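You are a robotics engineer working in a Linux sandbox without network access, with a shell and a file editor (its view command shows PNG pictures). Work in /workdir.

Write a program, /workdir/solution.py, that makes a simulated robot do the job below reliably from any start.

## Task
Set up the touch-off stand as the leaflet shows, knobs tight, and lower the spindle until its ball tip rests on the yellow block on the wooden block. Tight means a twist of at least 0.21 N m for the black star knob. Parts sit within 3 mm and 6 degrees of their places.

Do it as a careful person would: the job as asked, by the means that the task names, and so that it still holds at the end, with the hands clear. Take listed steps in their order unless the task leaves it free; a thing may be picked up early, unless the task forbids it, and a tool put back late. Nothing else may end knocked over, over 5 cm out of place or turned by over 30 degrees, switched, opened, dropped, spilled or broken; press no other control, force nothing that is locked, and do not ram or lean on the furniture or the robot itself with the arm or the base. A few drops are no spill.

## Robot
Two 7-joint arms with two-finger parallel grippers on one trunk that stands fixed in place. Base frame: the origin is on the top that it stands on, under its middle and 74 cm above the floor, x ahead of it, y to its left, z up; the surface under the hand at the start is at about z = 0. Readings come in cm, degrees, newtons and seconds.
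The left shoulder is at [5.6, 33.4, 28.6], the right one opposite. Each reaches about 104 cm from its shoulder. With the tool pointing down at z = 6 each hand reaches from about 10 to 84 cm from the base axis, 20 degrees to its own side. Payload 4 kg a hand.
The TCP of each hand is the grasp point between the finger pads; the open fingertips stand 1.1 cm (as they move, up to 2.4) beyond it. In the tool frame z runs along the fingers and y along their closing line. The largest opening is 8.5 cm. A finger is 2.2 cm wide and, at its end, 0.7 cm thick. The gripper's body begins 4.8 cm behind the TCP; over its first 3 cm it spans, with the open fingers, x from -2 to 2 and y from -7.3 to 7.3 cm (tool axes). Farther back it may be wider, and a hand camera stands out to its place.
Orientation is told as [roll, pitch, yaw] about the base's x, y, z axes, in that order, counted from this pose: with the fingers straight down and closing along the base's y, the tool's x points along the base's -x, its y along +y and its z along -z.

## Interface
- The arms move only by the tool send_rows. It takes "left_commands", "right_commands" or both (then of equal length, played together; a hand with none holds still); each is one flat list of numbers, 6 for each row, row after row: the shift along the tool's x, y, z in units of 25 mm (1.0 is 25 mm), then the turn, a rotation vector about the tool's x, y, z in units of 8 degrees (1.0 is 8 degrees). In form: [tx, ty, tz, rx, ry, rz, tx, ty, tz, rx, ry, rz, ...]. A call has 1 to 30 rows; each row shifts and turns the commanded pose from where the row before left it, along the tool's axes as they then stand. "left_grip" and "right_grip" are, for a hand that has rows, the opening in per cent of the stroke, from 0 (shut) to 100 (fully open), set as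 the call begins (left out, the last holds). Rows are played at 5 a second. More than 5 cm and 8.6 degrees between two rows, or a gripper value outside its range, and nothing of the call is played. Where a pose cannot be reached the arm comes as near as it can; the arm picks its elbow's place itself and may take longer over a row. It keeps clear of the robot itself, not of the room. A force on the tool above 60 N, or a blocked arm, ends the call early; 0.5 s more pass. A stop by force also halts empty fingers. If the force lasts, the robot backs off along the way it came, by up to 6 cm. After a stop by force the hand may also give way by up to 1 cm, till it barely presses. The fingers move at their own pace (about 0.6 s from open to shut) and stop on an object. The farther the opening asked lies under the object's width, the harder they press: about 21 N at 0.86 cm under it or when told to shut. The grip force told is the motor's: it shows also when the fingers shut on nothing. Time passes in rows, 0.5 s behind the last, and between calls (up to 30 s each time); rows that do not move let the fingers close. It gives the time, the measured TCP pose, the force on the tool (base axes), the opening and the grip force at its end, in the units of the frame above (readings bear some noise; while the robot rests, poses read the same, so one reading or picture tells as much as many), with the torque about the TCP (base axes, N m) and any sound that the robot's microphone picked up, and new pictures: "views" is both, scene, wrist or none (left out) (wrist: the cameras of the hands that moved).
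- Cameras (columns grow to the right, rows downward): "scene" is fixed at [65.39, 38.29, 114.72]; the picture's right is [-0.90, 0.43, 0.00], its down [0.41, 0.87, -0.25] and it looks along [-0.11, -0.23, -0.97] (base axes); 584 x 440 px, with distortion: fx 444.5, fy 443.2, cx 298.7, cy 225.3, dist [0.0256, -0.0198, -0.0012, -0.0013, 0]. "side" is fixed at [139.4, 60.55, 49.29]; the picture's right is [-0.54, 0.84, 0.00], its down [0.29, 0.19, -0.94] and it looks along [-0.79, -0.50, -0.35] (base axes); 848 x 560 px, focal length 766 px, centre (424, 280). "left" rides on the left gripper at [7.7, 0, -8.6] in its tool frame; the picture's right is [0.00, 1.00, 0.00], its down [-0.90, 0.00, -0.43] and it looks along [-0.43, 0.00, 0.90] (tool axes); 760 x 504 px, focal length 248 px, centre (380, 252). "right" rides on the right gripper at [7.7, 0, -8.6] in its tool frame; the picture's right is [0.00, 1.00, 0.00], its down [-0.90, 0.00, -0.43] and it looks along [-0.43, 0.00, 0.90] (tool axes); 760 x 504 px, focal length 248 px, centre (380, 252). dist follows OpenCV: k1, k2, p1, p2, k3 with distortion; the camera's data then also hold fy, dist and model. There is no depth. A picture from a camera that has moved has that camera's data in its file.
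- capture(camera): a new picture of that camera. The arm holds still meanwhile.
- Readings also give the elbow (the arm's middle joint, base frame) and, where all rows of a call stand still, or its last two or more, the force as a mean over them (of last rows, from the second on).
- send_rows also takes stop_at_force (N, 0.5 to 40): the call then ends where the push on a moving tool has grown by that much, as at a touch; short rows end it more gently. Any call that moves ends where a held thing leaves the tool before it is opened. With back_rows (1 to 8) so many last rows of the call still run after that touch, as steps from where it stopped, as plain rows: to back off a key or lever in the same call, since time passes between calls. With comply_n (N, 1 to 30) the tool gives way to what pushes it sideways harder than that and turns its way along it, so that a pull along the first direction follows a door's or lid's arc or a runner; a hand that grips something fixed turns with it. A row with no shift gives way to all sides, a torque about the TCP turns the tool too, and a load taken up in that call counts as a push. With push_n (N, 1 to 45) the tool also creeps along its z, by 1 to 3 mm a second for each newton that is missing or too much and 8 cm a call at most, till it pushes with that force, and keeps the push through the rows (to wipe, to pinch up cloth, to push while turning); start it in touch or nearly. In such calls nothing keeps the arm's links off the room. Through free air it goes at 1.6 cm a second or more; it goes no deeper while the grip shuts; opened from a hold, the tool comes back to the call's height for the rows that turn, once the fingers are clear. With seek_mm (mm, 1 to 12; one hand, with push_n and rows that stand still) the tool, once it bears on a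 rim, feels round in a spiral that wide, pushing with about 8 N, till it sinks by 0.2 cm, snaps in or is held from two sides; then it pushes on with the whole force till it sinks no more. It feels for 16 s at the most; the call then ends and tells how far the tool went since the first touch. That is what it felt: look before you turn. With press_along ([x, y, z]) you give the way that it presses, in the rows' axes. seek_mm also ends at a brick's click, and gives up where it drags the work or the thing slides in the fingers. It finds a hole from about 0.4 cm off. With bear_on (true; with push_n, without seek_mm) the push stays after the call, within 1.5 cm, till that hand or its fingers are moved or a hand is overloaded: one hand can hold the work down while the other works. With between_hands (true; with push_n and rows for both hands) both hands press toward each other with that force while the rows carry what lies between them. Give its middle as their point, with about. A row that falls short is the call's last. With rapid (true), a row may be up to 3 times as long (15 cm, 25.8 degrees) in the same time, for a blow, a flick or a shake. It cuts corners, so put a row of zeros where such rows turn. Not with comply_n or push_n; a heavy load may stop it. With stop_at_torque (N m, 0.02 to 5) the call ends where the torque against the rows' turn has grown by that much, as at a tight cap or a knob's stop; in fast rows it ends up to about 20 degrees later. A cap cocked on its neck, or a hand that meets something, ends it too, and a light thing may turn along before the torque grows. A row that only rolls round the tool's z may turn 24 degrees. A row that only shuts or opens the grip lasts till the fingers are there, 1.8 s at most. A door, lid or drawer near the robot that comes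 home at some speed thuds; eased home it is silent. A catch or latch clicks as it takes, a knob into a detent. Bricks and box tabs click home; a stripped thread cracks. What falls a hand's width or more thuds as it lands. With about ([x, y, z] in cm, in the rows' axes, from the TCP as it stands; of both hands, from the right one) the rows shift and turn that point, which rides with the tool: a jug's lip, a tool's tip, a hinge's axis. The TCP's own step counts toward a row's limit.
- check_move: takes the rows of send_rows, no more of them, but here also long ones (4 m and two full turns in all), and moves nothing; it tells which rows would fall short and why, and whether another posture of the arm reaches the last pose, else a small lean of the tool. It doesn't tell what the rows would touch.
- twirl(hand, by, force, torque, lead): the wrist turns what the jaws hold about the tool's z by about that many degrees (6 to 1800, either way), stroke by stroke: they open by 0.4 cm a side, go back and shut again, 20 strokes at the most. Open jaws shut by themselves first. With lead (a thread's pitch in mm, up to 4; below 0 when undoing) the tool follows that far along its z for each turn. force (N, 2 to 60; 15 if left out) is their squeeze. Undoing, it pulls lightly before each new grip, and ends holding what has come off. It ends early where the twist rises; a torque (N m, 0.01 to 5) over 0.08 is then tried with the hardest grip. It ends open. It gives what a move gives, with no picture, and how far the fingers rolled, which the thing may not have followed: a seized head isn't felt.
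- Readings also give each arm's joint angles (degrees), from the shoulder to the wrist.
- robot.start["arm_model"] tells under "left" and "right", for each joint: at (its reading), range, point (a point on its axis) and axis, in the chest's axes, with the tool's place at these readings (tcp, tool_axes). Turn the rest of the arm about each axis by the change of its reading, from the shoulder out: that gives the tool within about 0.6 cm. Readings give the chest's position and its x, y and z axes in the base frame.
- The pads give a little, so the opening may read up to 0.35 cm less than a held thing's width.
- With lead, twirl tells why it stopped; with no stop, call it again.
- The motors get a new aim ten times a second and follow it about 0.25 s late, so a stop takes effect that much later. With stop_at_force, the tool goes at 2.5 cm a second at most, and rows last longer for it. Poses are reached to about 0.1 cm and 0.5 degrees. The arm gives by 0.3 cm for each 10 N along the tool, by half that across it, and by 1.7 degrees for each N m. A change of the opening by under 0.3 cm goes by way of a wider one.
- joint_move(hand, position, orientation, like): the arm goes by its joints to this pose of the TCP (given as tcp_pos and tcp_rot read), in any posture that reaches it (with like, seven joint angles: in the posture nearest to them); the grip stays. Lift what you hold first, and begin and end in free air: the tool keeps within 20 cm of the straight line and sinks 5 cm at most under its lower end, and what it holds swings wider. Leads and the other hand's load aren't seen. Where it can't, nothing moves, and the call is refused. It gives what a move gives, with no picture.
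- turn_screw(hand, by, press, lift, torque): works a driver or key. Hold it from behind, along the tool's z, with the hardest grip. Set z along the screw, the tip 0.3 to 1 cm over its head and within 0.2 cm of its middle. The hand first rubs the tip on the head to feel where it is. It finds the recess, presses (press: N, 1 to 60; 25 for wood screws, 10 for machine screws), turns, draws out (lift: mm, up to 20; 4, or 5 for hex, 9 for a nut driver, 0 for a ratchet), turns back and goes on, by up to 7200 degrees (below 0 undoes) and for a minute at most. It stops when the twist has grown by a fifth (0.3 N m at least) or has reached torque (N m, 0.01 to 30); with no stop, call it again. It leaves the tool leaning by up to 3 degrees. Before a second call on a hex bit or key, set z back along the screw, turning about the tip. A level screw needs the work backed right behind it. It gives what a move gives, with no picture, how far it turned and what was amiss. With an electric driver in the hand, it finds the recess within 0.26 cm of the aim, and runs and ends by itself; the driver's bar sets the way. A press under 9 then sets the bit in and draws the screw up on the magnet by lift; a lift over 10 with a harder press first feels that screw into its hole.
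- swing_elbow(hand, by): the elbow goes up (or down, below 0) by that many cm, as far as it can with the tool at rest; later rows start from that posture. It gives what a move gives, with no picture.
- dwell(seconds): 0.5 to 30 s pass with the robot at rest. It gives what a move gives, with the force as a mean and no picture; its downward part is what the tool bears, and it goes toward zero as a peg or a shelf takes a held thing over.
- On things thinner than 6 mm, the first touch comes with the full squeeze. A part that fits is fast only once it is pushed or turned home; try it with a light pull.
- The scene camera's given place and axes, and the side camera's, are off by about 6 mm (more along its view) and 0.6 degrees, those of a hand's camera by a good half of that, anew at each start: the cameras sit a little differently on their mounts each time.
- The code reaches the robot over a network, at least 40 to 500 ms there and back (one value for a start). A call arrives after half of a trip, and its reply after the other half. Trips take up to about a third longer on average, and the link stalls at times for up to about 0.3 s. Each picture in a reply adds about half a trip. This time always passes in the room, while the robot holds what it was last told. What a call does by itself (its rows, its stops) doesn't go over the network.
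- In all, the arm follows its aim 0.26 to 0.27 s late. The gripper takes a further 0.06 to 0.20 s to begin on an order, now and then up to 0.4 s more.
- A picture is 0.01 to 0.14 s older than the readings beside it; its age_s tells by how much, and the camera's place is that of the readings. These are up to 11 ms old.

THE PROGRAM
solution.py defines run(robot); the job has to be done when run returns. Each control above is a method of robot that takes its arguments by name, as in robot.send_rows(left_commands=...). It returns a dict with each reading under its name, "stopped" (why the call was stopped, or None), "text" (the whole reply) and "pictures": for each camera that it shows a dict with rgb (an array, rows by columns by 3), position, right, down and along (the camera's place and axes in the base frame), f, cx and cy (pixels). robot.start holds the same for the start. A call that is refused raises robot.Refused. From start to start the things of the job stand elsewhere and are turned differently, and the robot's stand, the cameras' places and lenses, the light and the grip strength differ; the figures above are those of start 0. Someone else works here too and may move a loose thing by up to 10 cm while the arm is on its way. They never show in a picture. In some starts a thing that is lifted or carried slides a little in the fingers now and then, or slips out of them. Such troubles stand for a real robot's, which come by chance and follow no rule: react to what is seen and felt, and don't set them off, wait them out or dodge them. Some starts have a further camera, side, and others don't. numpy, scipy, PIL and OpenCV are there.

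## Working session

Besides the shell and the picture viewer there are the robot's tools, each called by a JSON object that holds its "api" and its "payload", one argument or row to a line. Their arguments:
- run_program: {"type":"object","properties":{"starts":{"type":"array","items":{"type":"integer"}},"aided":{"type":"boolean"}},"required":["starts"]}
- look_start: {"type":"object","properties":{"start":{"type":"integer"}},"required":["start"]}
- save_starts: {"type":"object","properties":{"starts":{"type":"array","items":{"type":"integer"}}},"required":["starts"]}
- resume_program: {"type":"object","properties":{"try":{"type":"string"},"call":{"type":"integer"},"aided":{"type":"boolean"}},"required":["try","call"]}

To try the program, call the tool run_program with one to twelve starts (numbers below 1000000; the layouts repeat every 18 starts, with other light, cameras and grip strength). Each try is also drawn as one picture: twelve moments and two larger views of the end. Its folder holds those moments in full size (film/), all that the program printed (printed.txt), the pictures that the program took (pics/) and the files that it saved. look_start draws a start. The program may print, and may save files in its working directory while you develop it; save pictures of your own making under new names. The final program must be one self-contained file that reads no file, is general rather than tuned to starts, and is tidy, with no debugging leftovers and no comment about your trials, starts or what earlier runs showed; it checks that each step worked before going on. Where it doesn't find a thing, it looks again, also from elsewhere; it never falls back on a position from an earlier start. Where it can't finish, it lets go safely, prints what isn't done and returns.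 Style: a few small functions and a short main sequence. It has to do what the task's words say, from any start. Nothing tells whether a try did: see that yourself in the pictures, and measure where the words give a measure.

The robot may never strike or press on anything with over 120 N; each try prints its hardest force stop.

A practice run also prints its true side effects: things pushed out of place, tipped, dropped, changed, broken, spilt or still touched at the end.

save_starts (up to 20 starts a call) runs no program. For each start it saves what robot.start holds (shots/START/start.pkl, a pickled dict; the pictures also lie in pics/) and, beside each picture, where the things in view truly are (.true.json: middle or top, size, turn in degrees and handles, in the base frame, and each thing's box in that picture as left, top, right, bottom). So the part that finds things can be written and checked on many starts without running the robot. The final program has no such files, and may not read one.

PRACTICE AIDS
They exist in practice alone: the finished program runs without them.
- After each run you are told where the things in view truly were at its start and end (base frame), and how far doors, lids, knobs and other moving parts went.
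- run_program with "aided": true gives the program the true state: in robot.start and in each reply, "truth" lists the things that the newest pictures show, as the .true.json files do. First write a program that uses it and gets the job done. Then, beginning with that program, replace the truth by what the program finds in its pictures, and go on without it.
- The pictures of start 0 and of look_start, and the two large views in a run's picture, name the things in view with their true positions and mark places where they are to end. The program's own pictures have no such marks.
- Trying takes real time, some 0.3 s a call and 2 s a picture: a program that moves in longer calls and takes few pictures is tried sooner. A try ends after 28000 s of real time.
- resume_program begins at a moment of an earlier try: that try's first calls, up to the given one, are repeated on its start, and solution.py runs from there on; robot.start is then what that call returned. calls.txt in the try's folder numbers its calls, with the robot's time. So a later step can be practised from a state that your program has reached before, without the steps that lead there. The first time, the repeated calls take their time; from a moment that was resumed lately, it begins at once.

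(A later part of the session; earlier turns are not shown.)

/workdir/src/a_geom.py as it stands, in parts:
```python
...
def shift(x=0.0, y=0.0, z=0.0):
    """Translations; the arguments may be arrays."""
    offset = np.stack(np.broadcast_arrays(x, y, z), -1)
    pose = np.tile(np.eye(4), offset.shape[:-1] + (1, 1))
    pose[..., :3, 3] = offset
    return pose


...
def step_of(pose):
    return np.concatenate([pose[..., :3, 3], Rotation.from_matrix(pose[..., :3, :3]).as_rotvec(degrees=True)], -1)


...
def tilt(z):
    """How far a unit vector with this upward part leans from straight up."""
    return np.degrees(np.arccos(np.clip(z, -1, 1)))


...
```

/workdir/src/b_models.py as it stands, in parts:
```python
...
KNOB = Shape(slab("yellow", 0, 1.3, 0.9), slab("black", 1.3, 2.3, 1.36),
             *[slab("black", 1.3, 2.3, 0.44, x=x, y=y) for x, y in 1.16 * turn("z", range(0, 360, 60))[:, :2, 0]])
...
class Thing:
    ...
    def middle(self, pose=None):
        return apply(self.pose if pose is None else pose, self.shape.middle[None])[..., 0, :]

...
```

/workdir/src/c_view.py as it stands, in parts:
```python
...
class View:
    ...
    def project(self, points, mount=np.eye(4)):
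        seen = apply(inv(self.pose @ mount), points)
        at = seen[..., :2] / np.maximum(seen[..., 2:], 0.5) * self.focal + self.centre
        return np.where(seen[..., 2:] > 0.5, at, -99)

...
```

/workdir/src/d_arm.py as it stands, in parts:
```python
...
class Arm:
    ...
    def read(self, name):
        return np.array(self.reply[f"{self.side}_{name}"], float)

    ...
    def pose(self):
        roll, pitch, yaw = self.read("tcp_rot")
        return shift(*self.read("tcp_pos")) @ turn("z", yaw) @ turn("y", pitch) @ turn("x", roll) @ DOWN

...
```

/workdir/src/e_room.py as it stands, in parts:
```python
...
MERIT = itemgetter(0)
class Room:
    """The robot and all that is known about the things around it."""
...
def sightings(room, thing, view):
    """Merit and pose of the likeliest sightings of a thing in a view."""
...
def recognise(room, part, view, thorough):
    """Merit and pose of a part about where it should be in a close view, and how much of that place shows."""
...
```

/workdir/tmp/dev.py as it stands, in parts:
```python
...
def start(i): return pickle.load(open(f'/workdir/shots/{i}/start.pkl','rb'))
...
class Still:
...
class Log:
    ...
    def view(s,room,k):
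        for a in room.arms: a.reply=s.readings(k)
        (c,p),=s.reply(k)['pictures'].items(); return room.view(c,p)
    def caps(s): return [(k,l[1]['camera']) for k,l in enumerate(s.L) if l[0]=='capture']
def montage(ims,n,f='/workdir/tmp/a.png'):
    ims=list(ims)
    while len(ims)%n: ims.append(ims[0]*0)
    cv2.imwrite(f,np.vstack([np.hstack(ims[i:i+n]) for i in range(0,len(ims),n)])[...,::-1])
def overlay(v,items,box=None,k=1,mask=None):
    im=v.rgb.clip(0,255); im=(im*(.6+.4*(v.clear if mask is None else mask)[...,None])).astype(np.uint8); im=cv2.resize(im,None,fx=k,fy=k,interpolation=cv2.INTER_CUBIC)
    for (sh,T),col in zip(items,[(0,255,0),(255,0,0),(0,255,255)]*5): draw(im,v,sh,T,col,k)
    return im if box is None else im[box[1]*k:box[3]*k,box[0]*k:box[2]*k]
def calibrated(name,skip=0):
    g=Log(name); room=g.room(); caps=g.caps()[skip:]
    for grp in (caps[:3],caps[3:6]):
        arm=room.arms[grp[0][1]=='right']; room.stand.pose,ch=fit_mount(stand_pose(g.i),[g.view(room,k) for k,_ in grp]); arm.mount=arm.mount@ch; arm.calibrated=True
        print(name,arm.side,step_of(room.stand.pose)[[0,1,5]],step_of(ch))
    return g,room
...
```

View /workdir/start0/pics/000_scene.png

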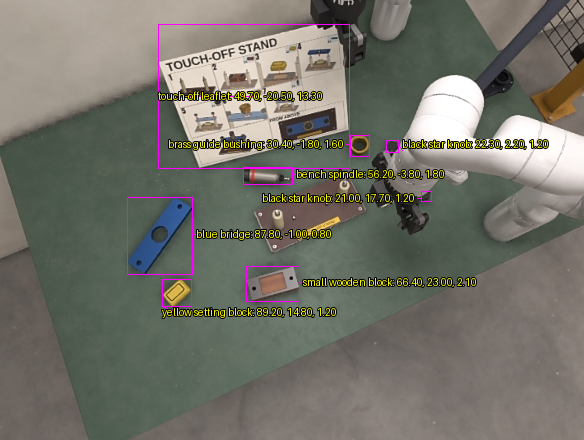

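```bash
cd /workdir; head -c 7000 runs/008_start0/printed.txt; echo ......; head -c 7000 runs/008_start3/printed.txt
```

```text
  [10 t48/83] calibrated right [49.957, 9.457, 0.0, 0.0, 0.0, 179.887] [-0.02 -0.25  0.19 -0.03 -0.18 -0.07]
  [20 t71/115] calibrated left [49.797, 9.414, 0.0, 0.0, 0.0, 179.687] [-0.14  0.26 -0.34 -0.59 -0.31 -0.1 ]
  [20 t71/134] stock [[-14.0, -44.0, 0.0], [119.0, 43.0, 0.0]] [('wooden block', [65.6, 23.3, 2.0]), ('yellow block', [88.2, 15.0, 1.2]), ('bridge', [86.5, -0.4, 0.8]), ('first knob', [22.4, 2.4, 1.2]), ('second knob', [19.0, 17.5, 1.2]), ('bushing', [29.8, -1.2, 1.5]), ('spindle', [56.5, -3.7, 1.8]), ('leaflet', [49.0, -20.7, 11.7])]
  [23 t99/163] recognise wooden block merit 0.80 shown 1.00 moved [ 0.85 -0.34 -0.  ] tilt 0
  [23 t99/163] study wooden block True err [ 0.01 -0.04 -0.05] true tilt 0
  [30 t115/183] picked wooden block left tilt 8 width 5.4 off [-0.08 -0.    0.    0.    0.    0.  ]
  [33 t119/192] gauge 0.68 0.69 0.74 0.74 slid [ 0.04 -0.   -0.31] ry -0.7 err [0.11 0.07 0.3 ] true tilt 0
      stop 37 send_rows stopped in row 4 (left hand): the force on the tool changed by as much [49.65, 9.36, 6.76] [3.0, 0.2, -0.2] [0.01, -0.09, 0.02] []
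  [37 t131/214] lowered 1.62 off [ 0.14 -0.06  1.62  0.   -0.64  0.01] tool tilt 9
the wooden block did not come home
  [40 t139/229] gauge 0.68 0.68 0.68 0.68 slid [-0.01 -0.    0.1 ] ry -1.0 err [0.1  0.03 0.16] true tilt 0
      stop 44 send_rows stopped in row 3 (left hand): the force on the tool changed by as much [49.54, 9.39, 6.85] [0.0, 0.3, 1.1] [0.0, 0.04, -0.01] []
  [44 t150/251] lowered 1.60 off [ 0.01 -0.03  1.6  -0.1   0.12  0.4 ] tool tilt 9
the wooden block did not come home
  [47 t158/265] gauge 0.64 0.65 0.67 0.67 slid [ 0.01  0.   -0.03] ry -0.2 err [ 0.11 -0.01  0.21] true tilt 0
      stop 51 send_rows stopped in row 3 (left hand): the force on the tool changed by as much [49.54, 9.22, 6.85] [-0.7, 0.3, 1.4] [0.03, 0.12, 0.01] []
  [51 t169/284] lowered 1.64 off [ 0.07 -0.06  1.64 -0.2   0.02 -0.02] tool tilt 9
the wooden block did not come home
  [54 t177/298] gauge 0.65 0.65 0.67 0.69 slid [-0.   -0.    0.03] ry -0.5 err [0.1  0.03 0.19] true tilt 0
      stop 58 send_rows stopped in row 9 (left hand): the force on the tool changed by as much [49.7, 9.48, 5.49] [3.9, 0.1, -0.9] [-0.01, -0.08, 0.0] []
  [58 t190/319] lowered 0.25 off [ 0.16  0.06  0.25  0.1  -0.15  0.03] tool tilt 10
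  [62 t216/361] seated? wooden block True 0.78 [-0.01 -0.09 -0.    0.04 -1.28  0.36] err [-0.1  -0.09 -0.05] true tilt 0
  [65 t224/375] recognise yellow block merit 0.87 shown 1.00 moved [ 1.05 -0.28 -0.  ] tilt 0
  [65 t224/376] study yellow block True err [ 0.01 -0.05  0.  ] true tilt 0
  [72 t241/398] picked yellow block left tilt 30 width 3.97 off [-0.05  0.    0.03  0.    0.1   0.  ]
there is no place for the yellow block
there is no place for the yellow block
there is no place for the yellow block
there is no place for the yellow block
there is no place for the yellow block
there is no place for the yellow block
there is no place for the yellow block
there is no place for the yellow block
there is no place for the yellow block
there is no place for the yellow block
there is no place for the yellow block
there is no place for the yellow block
there is no place for the yellow block
there is no place for the yellow block
there is no place for the yellow block
there is no place for the yellow block
there is no place for the yellow block
there is no place for the yellow block
there is no place for the yellow block
there is no place for the yellow block
there is no place for the yellow block
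there is no place for the yellow block
there is no place for the yellow block
there is no place for the yellow block
there is no place for the yellow block
there is no place for the yellow block
Not in place: yellow block, bridge, first knob, second knob, bushing, spindle
  [73 t250/413] end
......
the stand and its leaflet are not in sight
  [16 t58/103] calibrated left [59.948, -9.526, 0.0, 0.0, 0.0, 0.139] [0.17 0.38 0.19 0.01 0.16 0.18]
  [26 t79/133] calibrated right [59.973, -9.549, 0.0, 0.0, 0.0, 0.078] [ 0.1   0.01 -0.21  0.48  0.04 -0.02]
  [26 t79/178] stock [[-9.0, -44.0, 0.0], [124.0, 42.0, 0.0]] [('wooden block', [53.4, -33.1, 2.0]), ('yellow block', [53.8, 1.0, 1.2]), ('bridge', [28.9, -9.3, 0.8]), ('first knob', [96.8, 0.1, 1.2]), ('second knob', [64.9, 1.2, 1.2]), ('bushing', [58.4, -24.5, 1.5]), ('spindle', [73.2, -19.6, 1.8]), ('leaflet', [58.0, 17.1, 11.7])]
  [29 t115/213] recognise wooden block merit 0.82 shown 1.00 moved [0.17 0.39 0.  ] tilt 0
  [29 t115/213] study wooden block True err [-0.08 -0.03 -0.05] true tilt 0
  [36 t131/232] picked wooden block right tilt 7 width 5.39 off [ 0.04 -0.    0.11  0.   -0.4   0.  ]
  [39 t136/249] gauge 0.66 0.67 0.68 0.67 slid [ 0.05  0.   -0.46] ry -2.7 err [ 0.08 -0.07  0.44] true tilt 0
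      stop 43 send_rows stopped in row 5 (right hand): the force on the tool changed by as muc [21.07, 15.98, 3.95] [0.3, -2.4, 1.9] [0.07, 0.0, 0.0] []
  [43 t145/262] lowered 0.45 off [ 0.09 -0.06  0.45 -0.1   0.31 -0.02] tool tilt 10
  [45 t150/268] lay_down done
  [48 t153/276] recognise wooden block merit 0.84 shown 1.00 moved [-0.08 -0.11 -0.45] tilt 0
  [48 t153/276] study wooden block True err [-0.09 -0.09 -0.05] true tilt 0
  [55 t168/294] picked wooden block right tilt 8 width 5.41 off [-0.03  0.   -0.07  0.    0.4   0.  ]
      stop 56 joint_move stopped (right hand): the held thing left the tool; the commanded pose [24.75, 11.1, 24.01] [-0.1, 1.5, 0.2] [0.0, -0.02, 0.01] ['heard: thud']
the wooden block left the fingers
  [60 t172/313] search done
  [63 t182/324] recognise wooden block merit 0.89 shown 1.00 moved [-0.08  0.03  0.  ] tilt 0
  [63 t182/324] study wooden block True err [ 0.   -0.07 -0.05] true tilt 0
  [70 t198/342] picked wooden block right tilt 8 width 5.4 off [ 0.03  0.   -0.02 -0.    0.1   0.  ]
  [73 t202/354] gauge 0.65 0.66 0.69 0.68 slid [ 0.    0.   -0.02] ry -0.9 err [-0.03  0.02  0.02] true tilt 0
      stop 77 send_rows stopped in row 11 (right hand): the force on the tool changed by as mu [59.87, -9.49, 5.49] [-2.8, 0.0, 1.3] [-0.02, -0.04, -0.01] []
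  [77 t215/374] lowered 0.01 off [ 0.05  0.05  0.01 -0.1   0.13  0.31] tool tilt 8
  [80 t223/387] seated? wooden block True 0.76 [-0.08  0.01 -0.13  0.01  0.95  0.33] err [-0.03 -0.05 -0.05] true tilt 0
  [83 t228/398] recognise yellow block merit 0.95 shown 1.00 moved [0.39 0.31 0.  ] tilt 0
  [83 t228/398] study yellow block True err [-0.04 -0.03  0.  ] true tilt 0
  [90 t246/419] picked yellow block right tilt 0 width 3.95 off [ 0.05  0.   -0.11  0.   -0.1   0.  ]
  [92 t248/426] gauge 0.60 0.60 0.63 0.63 slid [-0.   0.  -0.1] ry -0.2 err [-0.03  0.06  0.08] true tilt 0
      stop 96 send_rows stopped in row 7 (right hand): the force on the tool changed by as muc [60.07, -9.52, 7.86] [0.1, -0.3, 0.3] [0.0, 0.05, 0.0] []
  [96 t259/443] lowered 0.09 off [-0.05 -0.02  0.09  0.2   0.08 -0.08] tool tilt 0
  [99 t266/452] seated? yellow block True 0.82 [ 0.02 -0.02  0.03 -0.07  1.32  0.18] err [-0.13 -0.05  0.  ] true tilt 0
  [103 t273/465] recognise bridge merit 0.94 shown 1.00 moved [ 0.37  0.4  -0.  ] tilt 0
  [103 t273/465] study bridge True err [-0.03 -0.03  0.  ] true tilt 0
  [110 t289/484] picked bridge right tilt 8 width 5.4 off [ 0.05  0.   -0.06  0.   -0.1   0.  ]
  [113 t294/495] gauge 0.67 0.66 0.68 0.69 slid [-0.01 -0.   -0.07] ry -0.1 err [-0.06 -0.04 -0.02] true tilt 0
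      stop 117 send_rows stopped in row 15 (right hand): the force on the tool changed by as mu [60.19, -9.52, 14.31] [0.6, -0.2, -2.5] [-0.02, 0.1, -0.04] []
  [117 t303/509] lowered 0.05 off [ 0.04 -0.03  0.05  0.   -0.06  0.02] tool tilt 8
  [120 t308/517] seated? bridge True 0.87 [-0.07 -0.01 -0.02 -0.    0.24  0.07] err [-0.03 -0.05  0.  ] true tilt 0
  [124 t317/530] recognise first knob merit 0.69 shown 1.00 moved [-0.43  0.19  0.  ] tilt 0
  [124 t317/531] study first knob True err [ 0.02 -0.06 -0.02] true tilt 0
  [131 t333/550] picked first knob right tilt 52 width 3.13 off [ 0.05  0.   -0.   -0.   -0.3   0.  ]
      REFUSED 132 joint_move it found no way there; nothing moved
      REFUSED 134 joint_move it found no way there; nothing moved
      stop 135 joint_move stopped (right hand): the held thing left the tool; the commanded pose [92.04, -31.93, 29.53] [0.3, 0.2, -0.2] [0.0, -0.01, 0.09] ['heard: thud']
the first knob left the fingers
  [154 t396/666] search done
  [157 t406/681] recognise first knob merit 0.51 shown 1.00 moved [0.56 0.1  0.43] tilt 90
  [157 t406/681] study first knob True err [0.18 0.08 0.32] true tilt 65
the first knob needs another grip
  [160 t414/695] recognise first knob merit 0.45 shown 1.00 moved [-0.47 -0.08 -0.43] tilt 0
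  [160 t414/698] study first knob False 
the first knob is not where it seemed to be
      posture differs 221 [ 22.  -1.  -5. 120.  -1.  61. -49.] [30.2, -1.0, 3.4, 119.6, -1.0, 60.6, -49.1]
the first knob is nowhere in sight
  [249 t651/1078] search done
  [253 t686/1119] recognise first knob merit 0.00 shown 0.00 moved [0. 0. 0.] tilt 0
  [253 t686/1123] study first knob False 
  [253 t686/1123] make_reachable done
      posture differs 311 [ 26.  -1.   1.  71.  15. 110. -77.] [35.5, -1.1, 10.7, 71.8, 15.6, 109.5, -76.9]
the first knob is nowhere in sight
the first knob is nowhere in sight
the first knob is nowhere in sight
the first knob is nowhere in sight
the first knob is nowhere in sight
the first knob is nowhere in sight
the first knob is nowhere in sight
the first knob is nowhere in sight
the first knob is nowhere in sight
      posture differs 1062 [  54.    2.    0.  123.   36.   57. -104.] [44.7, 2.0, -9.0, 122.8, 36.3, 57.5, -104.1]
the first knob is nowhere in sight
      posture differs 1167 [ 23.  -3.  -6. 108.  19.  51. 111.] [13.9, -2.3, -15.0, 107.9, 18.7, 50.3, 111.3]
the first knob is nowhere in sight
      posture differs 1283 [ 17.   2.   8.  75.  -0.  95. -38.] [25.7, 2.1, 17.2, 74.8, -0.5, 95.6, -37.4]
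the first knob is nowhere in sight
      REFUSED 1403 joint_move it found no way there; nothing moved
      REFUSED 1405 joint_move it found no way there; nothing moved
      REFUSED 1407 joint_move it found no way there; nothing moved
      REFUSED 1409 joint_move it found no way there; nothing moved
      REFUSED 1411 joint_move it found no way there; nothing moved
      REFUSED 1413 joint_move it found no way there; nothing moved
the first knob is nowhere in sight
the first knob is nowhere in sight
      posture differs 1539 [17.  1.  5. 79. -5. 95. 50.] [24.4, 0.3, 13.2, 79.7, -4.9, 95.2, 50.6]
the first knob is nowhere in sight
the first knob is nowhere in sight
Not in place: first knob, second knob, bushing, spindle
  [1702 t4470/6289] end
```

```bash
cd /workdir; cat tmp/t23.py; export OMP_NUM_THREADS=1 OPENBLAS_NUM_THREADS=1; time python3 tmp/t23.py
```

```text
exec(open('/workdir/tmp/dev.py').read())
g,room=calibrated('008_start3',4); arm=room.arms[1]; ims=[]; part=room.parts[3]
def add(v,T):
    pat=Pattern(KNOB,v,v.clear); m,P=refine(pat,T,np.array([.03,.03,.05,.3,.3,3]))
    if not part.shape.moved: pass
    c=v.project(part.middle(P)[None])[0].astype(int); print(round(m,2),round(pat.scores(P[None,None],900)[0,0],2),part.middle(P)-part.middle(T),step_of(inv(T)@P)[3:])
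    v.rgb=255*(v.rgb/255).clip(0)**.55; ims.append(overlay(v,[(KNOB,P)],(c[0]-48,c[1]-48,c[0]+48,c[1]+48),5))
for r in ('006','007'):
    for l in pickle.load(open(f'runs/{r}_start3/log.pkl','rb')):
        if l[0] in('lift knob','hover knob'):
            for a in room.arms: a.reply=l[3]
            t=min([t for t in l[4] if 'knob' in t['name']],key=lambda t:norm(t['centre']-arm.pose[:3,3])); T=arm.pose@DOWN; T[:3,3]=t['centre']-T[:3,:3]@KNOB.middle
            add(room.view(l[1],l[2]),T)
for k in (124,157,160):
    v=g.view(room,k); t=min([t for t in g.L[k][2]['truth'] if 'knob' in t['name']],key=lambda t:-t['centre'][0]); print(t)
    if k==124: add(v,true_pose(t))
    else:
        pat=Pattern(KNOB,v,v.clear); s,P=max(pat.search(resting(KNOB,turn('y',65)),[np.array(t['centre'][:2])],0),key=MERIT); print(s,part.middle(P)); add(v,P)
montage(ims,3)
print([t for t in truth(8) if 'knob' in t['name']])
008_start3 left [60.01 -9.5   0.02] [0.21 0.47 0.2  0.1  0.13 0.24]
008_start3 right [60.01 -9.52  0.28] [ 0.14  0.04 -0.21  0.45  0.09 -0.23]
0.65 0.73 [ 0.01  0.   -0.02] [-0.   -0.02 -0.02]
0.63 0.69 [-0.   -0.    0.01] [-0.01 -0.    0.27]
0.64 0.73 [ 0.02 -0.   -0.03] [-0.   -0.02  0.3 ]
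{'name': 'black star knob', 'centre': [96.4, 0.3, 1.2], 'size': [3.2, 3.0, 2.4], 'yaw': -19.0, 'tilt': 0, 'foot_top_z': [0.0, 2.4]}
0.78 0.83 [-0.   -0.01 -0.  ] [0.01 0.   0.26]
{'name': 'black star knob', 'centre': [96.0, -25.5, 1.3], 'size': [3.2, 3.0, 2.4], 'yaw': -46.0, 'tilt': 65, 'foot_top_z': [-1.1, 3.8]}
0.6796537492705852 [ 96.09 -25.48   1.39]
0.56 0.67 [-0.01  0.   -0.  ] [-0.44 -0.01  0.19]
{'name': 'black star knob', 'centre': [96.0, -25.5, 1.3], 'size': [3.2, 3.0, 2.4], 'yaw': -46.0, 'tilt': 65, 'foot_top_z': [-1.1, 3.8]}
0.7477103996200395 [ 96.05 -25.49   1.39]
0.58 0.72 [-0.    0.01 -0.  ] [-0.15 -0.01  0.07]
[{'name': 'black star knob', 'centre': [67.0, 7.2, 1.5], 'size': [3.2, 3.0, 2.4], 'yaw': -152.0, 'tilt': 91, 'foot_top_z': [-0.6, 3.7], 'box': [354, 315, 368, 330]}, {'name': 'black star knob', 'centre': [83.7, -4.2, 1.2], 'size': [3.2, 3.0, 2.4], 'yaw': 34.0, 'tilt': 0, 'foot_top_z': [0.0, 2.4], 'box': [311, 366, 325, 380]}]
real	0m5.803s
user	0m5.459s
sys	0m0.500s
```

View /workdir/tmp/a.png

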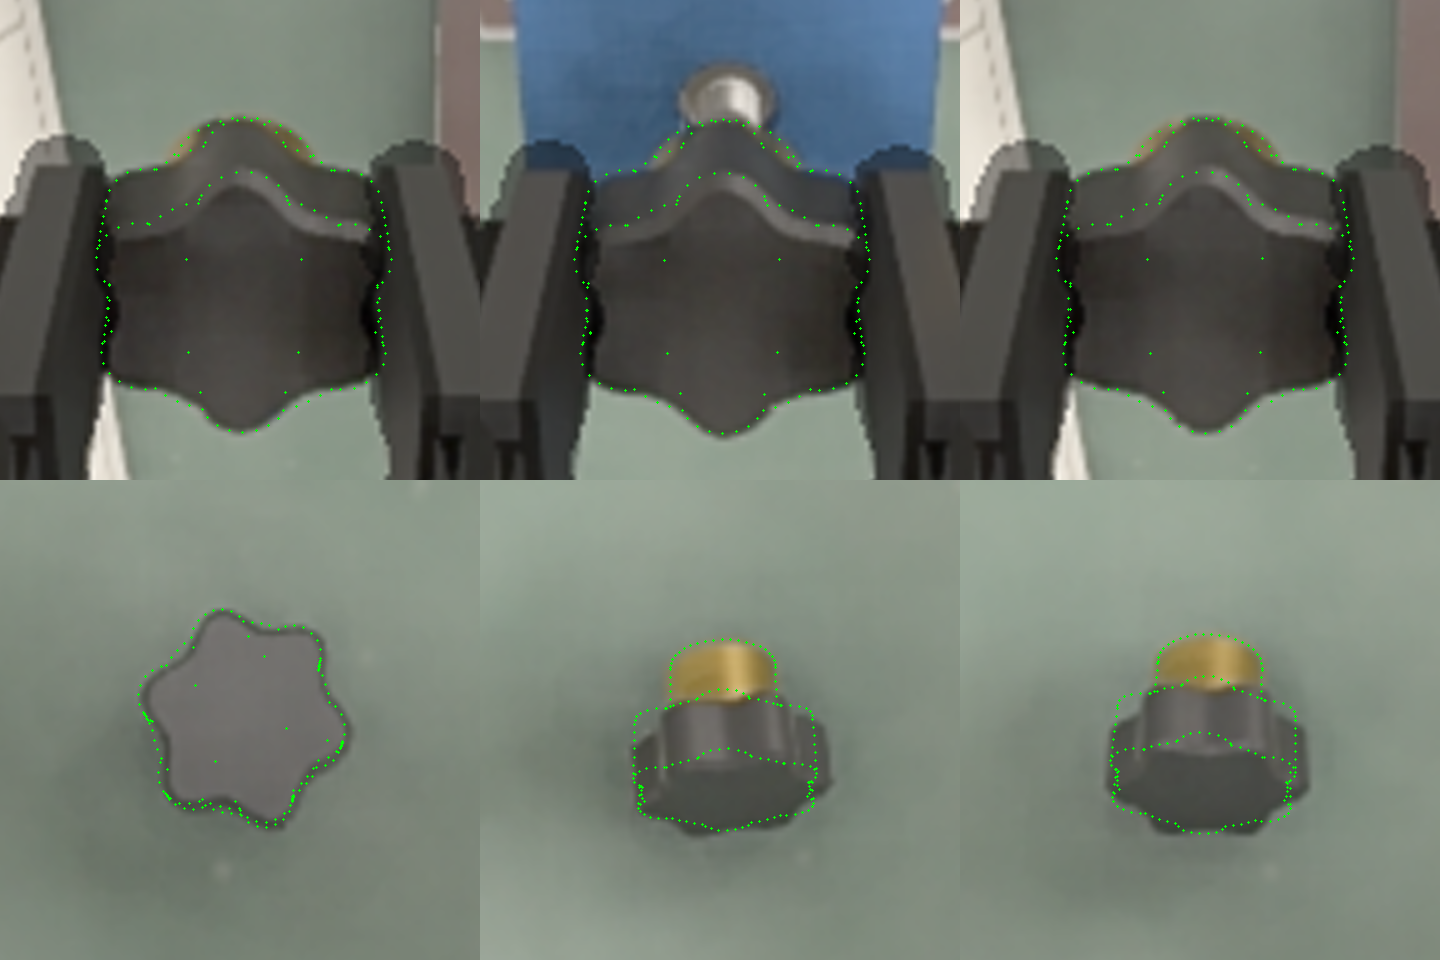

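```bash
cd /workdir; export OMP_NUM_THREADS=1 OPENBLAS_NUM_THREADS=1; cat > tmp/t25.py <<'E'
exec(open('/workdir/tmp/dev.py').read())
g,room=calibrated('008_start3',4); arm=room.arms[1]; ims=[]; part=[p for p in room.parts if p.shape is KNOB and p.middle()[0]>90][0]
for p in room.parts[:3]: p.pose=room.stand.pose@p.seat; p.seated=True
for k in (157,160):
    v=g.view(room,k); part.pose=shift(96.3,-25.2)@part.rests[0]
    m,P,sh=recognise(room,part,v,True); print(m,part.middle(P),tilt(P[2,2]))
    c=v.project(part.middle(P)[None])[0].astype(int); v.rgb=255*(v.rgb/255).clip(0)**.55; ims.append(overlay(v,[(KNOB,P)],(c[0]-48,c[1]-48,c[0]+48,c[1]+48),5))
part.pose=None
for k,c in g.caps():
    if 135<k<260:
        v=g.view(room,k); t0=time.time(); s=sorted(sightings(room,part,v),key=MERIT)[-2:]
        print(k,c,'dist',round(norm(v.pose[:3,3]-[96,-25.5,1])),v.project(np.array([[96,-25.5,1.3]]))[0].round(),[(round(m,2),part.middle(P).round(1),round(tilt(P[2,2]))) for m,P in s],round(time.time()-t0,1))
montage(ims,2)
E
python3 tmp/t25.py
cat > tmp/t26.py <<'E'
exec(open('/workdir/tmp/dev.py').read())
for i in map(int,sys.argv[1:]):
    t0=time.time()
    room=Room(Still(i)); pics=room.robot.start['pictures']
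    views=[room.view(c,pics[c]) for c in room.cameras]
    print(i,room.cameras,[[(round(m,2),P[:2,3].round(),round(step_of(P)[5])) for m,P in sightings(room,room.stand,v)] for v in views])
E
python3 tmp/t26.py 3 4 5
```

```text
008_start3 left [60.01 -9.5   0.02] [0.21 0.47 0.2  0.1  0.13 0.24]
008_start3 right [60.01 -9.52  0.28] [ 0.14  0.04 -0.21  0.45  0.09 -0.23]
0.7392933306107203 [ 96.02 -25.53   1.3 ] 65.0
0.7838780806524908 [ 96.03 -25.51   1.3 ] 65.0
136 left dist 113 [455. 252.] [(np.float64(0.32), array([-10.5,  16.4,   1.1]), 0), (np.float64(0.4), array([55.2, -8.1,  6.6]), 0)] 5.0
137 right dist 40 [269. 368.] [(np.float64(0.34), array([ 85.2, -19.7,   1.1]), 0), (np.float64(0.42), array([ 96.8, -26.1,   1.1]), 0)] 3.2
138 scene dist 111 [403. 440.] [(np.float64(0.34), array([ 60.1, -10.9,  14.8]), 90), (np.float64(0.42), array([ 65.7, -12.5,   6.6]), 0)] 6.9
139 side dist 118 [553. 475.] [(np.float64(0.49), array([ 95.9, -25.8,   1.4]), 90), (np.float64(0.62), array([ 95.5, -25.5,   1.3]), 65)] 4.4
142 right dist 34 [461. 226.] [(np.float64(0.48), array([ 96.2, -25.4,   1.4]), 90), (np.float64(0.64), array([ 96.1, -25.5,   1.3]), 65)] 4.7
145 right dist 31 [511. 324.] [(np.float64(0.34), array([87. ,  1. ,  1.1]), 0), (np.float64(0.35), array([ 87.4, -23.4,   1.1]), 0)] 2.3
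148 right dist 38 [497. 105.] [(np.float64(0.56), array([ 95.8, -25.3,   1.1]), 0), (np.float64(0.69), array([ 96.2, -25.4,   1.3]), 65)] 4.6
151 right dist 29 [317. 324.] [(np.float64(0.43), array([ 96.1, -25.5,   1.4]), 90), (np.float64(0.66), array([ 96. , -25.5,   1.3]), 65)] 2.8
154 right dist 36 [325. 103.] [(np.float64(0.6), array([ 95.4, -25.5,   1.1]), 0), (np.float64(0.69), array([ 96. , -25.4,   1.3]), 65)] 3.9
157 right dist 22 [378. 303.] [(np.float64(0.45), array([ 96.2, -25.5,   1.4]), 90), (np.float64(0.64), array([ 96. , -25.5,   1.3]), 65)] 2.4
160 right dist 22 [378. 312.] [(np.float64(0.44), array([ 96.2, -25.5,   1.4]), 90), (np.float64(0.69), array([ 96. , -25.5,   1.3]), 65)] 2.6
161 left dist 113 [455. 252.] [(np.float64(0.39), array([55.6, -8.2,  6.8]), 65), (np.float64(0.41), array([55.2, -8.2,  6.6]), 0)] 3.9
162 right dist 22 [378. 312.] [(np.float64(0.41), array([ 96.2, -25.5,   1.4]), 90), (np.float64(0.62), array([ 96. , -25.5,   1.3]), 65)] 2.8
163 scene dist 111 [403. 440.] [(np.float64(0.35), array([ 60. , -10.8,  14.8]), 90), (np.float64(0.42), array([ 65. , -11.7,   6.6]), 0)] 5.6
164 side dist 118 [553. 475.] [(np.float64(0.55), array([ 95.9, -25.7,   1.4]), 90), (np.float64(0.6), array([ 95.5, -25.4,   1.3]), 65)] 3.3
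167 right dist 33 [380. 198.] [(np.float64(0.57), array([ 95.4, -25.5,   1.1]), 0), (np.float64(0.7), array([ 96. , -25.5,   1.3]), 65)] 3.9
170 right dist 35 [287. 145.] [(np.float64(0.33), array([ 45.9, -31.2,   1.3]), 65), (np.float64(0.36), array([ 46.1, -31.3,   1.3]), 65)] 4.2
173 right dist 29 [317. 324.] [(np.float64(0.43), array([ 96.1, -25.6,   1.4]), 90), (np.float64(0.63), array([ 96. , -25.5,   1.3]), 65)] 2.8
176 right dist 33 [224. 162.] [(np.float64(0.54), array([ 95.5, -25.6,   1.1]), 0), (np.float64(0.56), array([ 96.1, -25.3,   1.3]), 65)] 2.5
179 right dist 31 [511. 325.] [(np.float64(0.34), array([87. ,  0.9,  1.1]), 0), (np.float64(0.37), array([ 87. , -23.3,   1.1]), 0)] 3.0
182 right dist 48 [661. 259.] [(np.float64(0.47), array([ 96.3, -25.4,   1.4]), 90), (np.float64(0.62), array([ 96.3, -25.6,   1.3]), 65)] 4.5
186 left dist 44 [710. 318.] [(np.float64(0.48), array([ 96.1, -25.4,   1.4]), 90), (np.float64(0.59), array([ 96. , -25.5,   1.3]), 65)] 3.3
190 right dist 45 [ 277. -405.] [(np.float64(0.3), array([11. , -6.6,  1.3]), 65), (np.float64(0.36), array([ 64.5, -11.9,   6.6]), 0)] 5.7
193 right dist 46 [ 607. -403.] [(np.float64(0.34), array([60.8, -9.8, 14.8]), 90), (np.float64(0.37), array([60.7, -9.7, 14.6]), 180)] 5.8
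197 left dist 55 [  645. -1081.] [(np.float64(0.25), array([ 4.8, 11.1,  1.3]), 65), (np.float64(0.45), array([64.5, -7.3,  6.6]), 0)] 5.0
201 left dist 65 [761. 325.] [(np.float64(0.28), array([45.7, 31.7,  1.3]), 65), (np.float64(0.28), array([46.4, 32.1,  1.1]), 0)] 4.8
205 left dist 62 [908. 318.] [(np.float64(0.31), array([87.9, 17.7,  1.1]), 0)] 3.3
209 right dist 71 [-356. -135.] [(np.float64(0.24), array([28.7, 21.7,  1.4]), 90), (np.float64(0.31), array([28.6, 21.6,  1.3]), 65)] 3.4
212 right dist 68 [ -662. -3072.] [] 3.3
216 left dist 80 [551. 444.] [(np.float64(0.35), array([48.3, 25. ,  1.1]), 0)] 3.2
220 left dist 77 [1449. -481.] [(np.float64(0.21), array([ -7.8, -20. ,   1.3]), 65)] 5.4
224 left dist 89 [1420. -187.] [(np.float64(0.18), array([  2.5, -14.5,   1.4]), 90), (np.float64(0.2), array([  2.5, -14.6,   1.3]), 65)] 3.1
230 right dist 105 [733. 360.] [(np.float64(0.36), array([-11. , -25.5,   1.1]), 0), (np.float64(0.39), array([-10.8, -23.7,   1.1]), 0)] 4.3
236 left dist 94 [-99. -99.] [(np.float64(0.28), array([-10.4, -24.7,   1.1]), 0), (np.float64(0.35), array([-10.3,  -7.4,   1.1]), 0)] 3.5
241 right dist 109 [ 50. 467.] [(np.float64(0.28), array([-5.3, -9.3,  1.1]), 0), (np.float64(0.29), array([ -6.1, -10.3,   1.1]), 0)] 4.6
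245 right dist 103 [ 355. 1355.] [(np.float64(0.36), array([19. ,  2.9,  1.1]), 0), (np.float64(0.37), array([34.3, 29.1,  1.1]), 0)] 3.4
246 left dist 114 [396. 276.] [(np.float64(0.47), array([38.6, 24.7,  1.1]), 0), (np.float64(0.54), array([45.9, 24.7,  1.1]), 0)] 4.5
247 right dist 103 [ 355. 1355.] [(np.float64(0.36), array([34.2, 29.2,  1.1]), 0), (np.float64(0.38), array([18.7,  2.9,  1.1]), 0)] 2.9
248 scene dist 111 [403. 440.] [(np.float64(0.32), array([ 60.1, -10.8,  14.8]), 90), (np.float64(0.44), array([ 56.5, -12.6,   6.6]), 0)] 7.4
249 side dist 118 [553. 475.] [] 4.7
253 right dist 73 [1081.  752.] [(np.float64(0.33), array([50.4, -0.3,  1.1]), 0), (np.float64(0.35), array([50.1, -0.8,  1.3]), 65)] 4.6
254 left dist 114 [396. 276.] [(np.float64(0.44), array([36.9,  0.9,  1.1]), 0), (np.float64(0.49), array([45.7, 24.7,  1.1]), 0)] 5.1
255 right dist 73 [1081.  752.] [(np.float64(0.33), array([50.4, -0.3,  1.1]), 0), (np.float64(0.33), array([50.2, -0.8,  1.3]), 65)] 4.7
256 scene dist 111 [403. 440.] [(np.float64(0.22), array([-10.5,  -4.7,   1.3]), 65), (np.float64(0.42), array([ 65.1, -11.4,   6.6]), 0)] 6.5
257 side dist 118 [553. 475.] [(np.float64(0.52), array([ 96. , -25.8,   1.4]), 90), (np.float64(0.62), array([ 95.5, -25.5,   1.3]), 65)] 4.3
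3 ['left', 'right', 'scene', 'side'] [[(np.float64(0.68), array([ 60., -10.]), -180), (np.float64(0.67), array([ 60., -10.]), -180)], [(np.float64(0.65), array([ 60., -10.]), 180), (np.float64(0.65), array([ 60., -10.]), 0)], [(np.float64(0.8), array([ 60., -10.]), 0)], [(np.float64(0.6), array([60., -9.]), 0)]]
4 ['left', 'right', 'scene', 'side'] [[(np.float64(0.67), array([ 60., -10.]), 180), (np.float64(0.8), array([ 60., -10.]), 0)], [(np.float64(0.7), array([60., -9.]), 0)], [(np.float64(0.8), array([ 61., -10.]), 0), (np.float64(0.8), array([ 61., -10.]), 0)], [(np.float64(0.69), array([58., -9.]), 0), (np.float64(0.7), array([58., -9.]), 0)]]
5 ['left', 'right', 'scene', 'side'] [[(np.float64(0.42), array([ 48., -10.]), 1), (np.float64(0.83), array([ 50., -10.]), 0)], [(np.float64(0.8), array([ 50., -10.]), 0), (np.float64(0.76), array([ 50., -10.]), 0)], [(np.float64(0.83), array([ 51., -10.]), 0)], [(np.float64(0.74), array([49., -8.]), 0)]]
```

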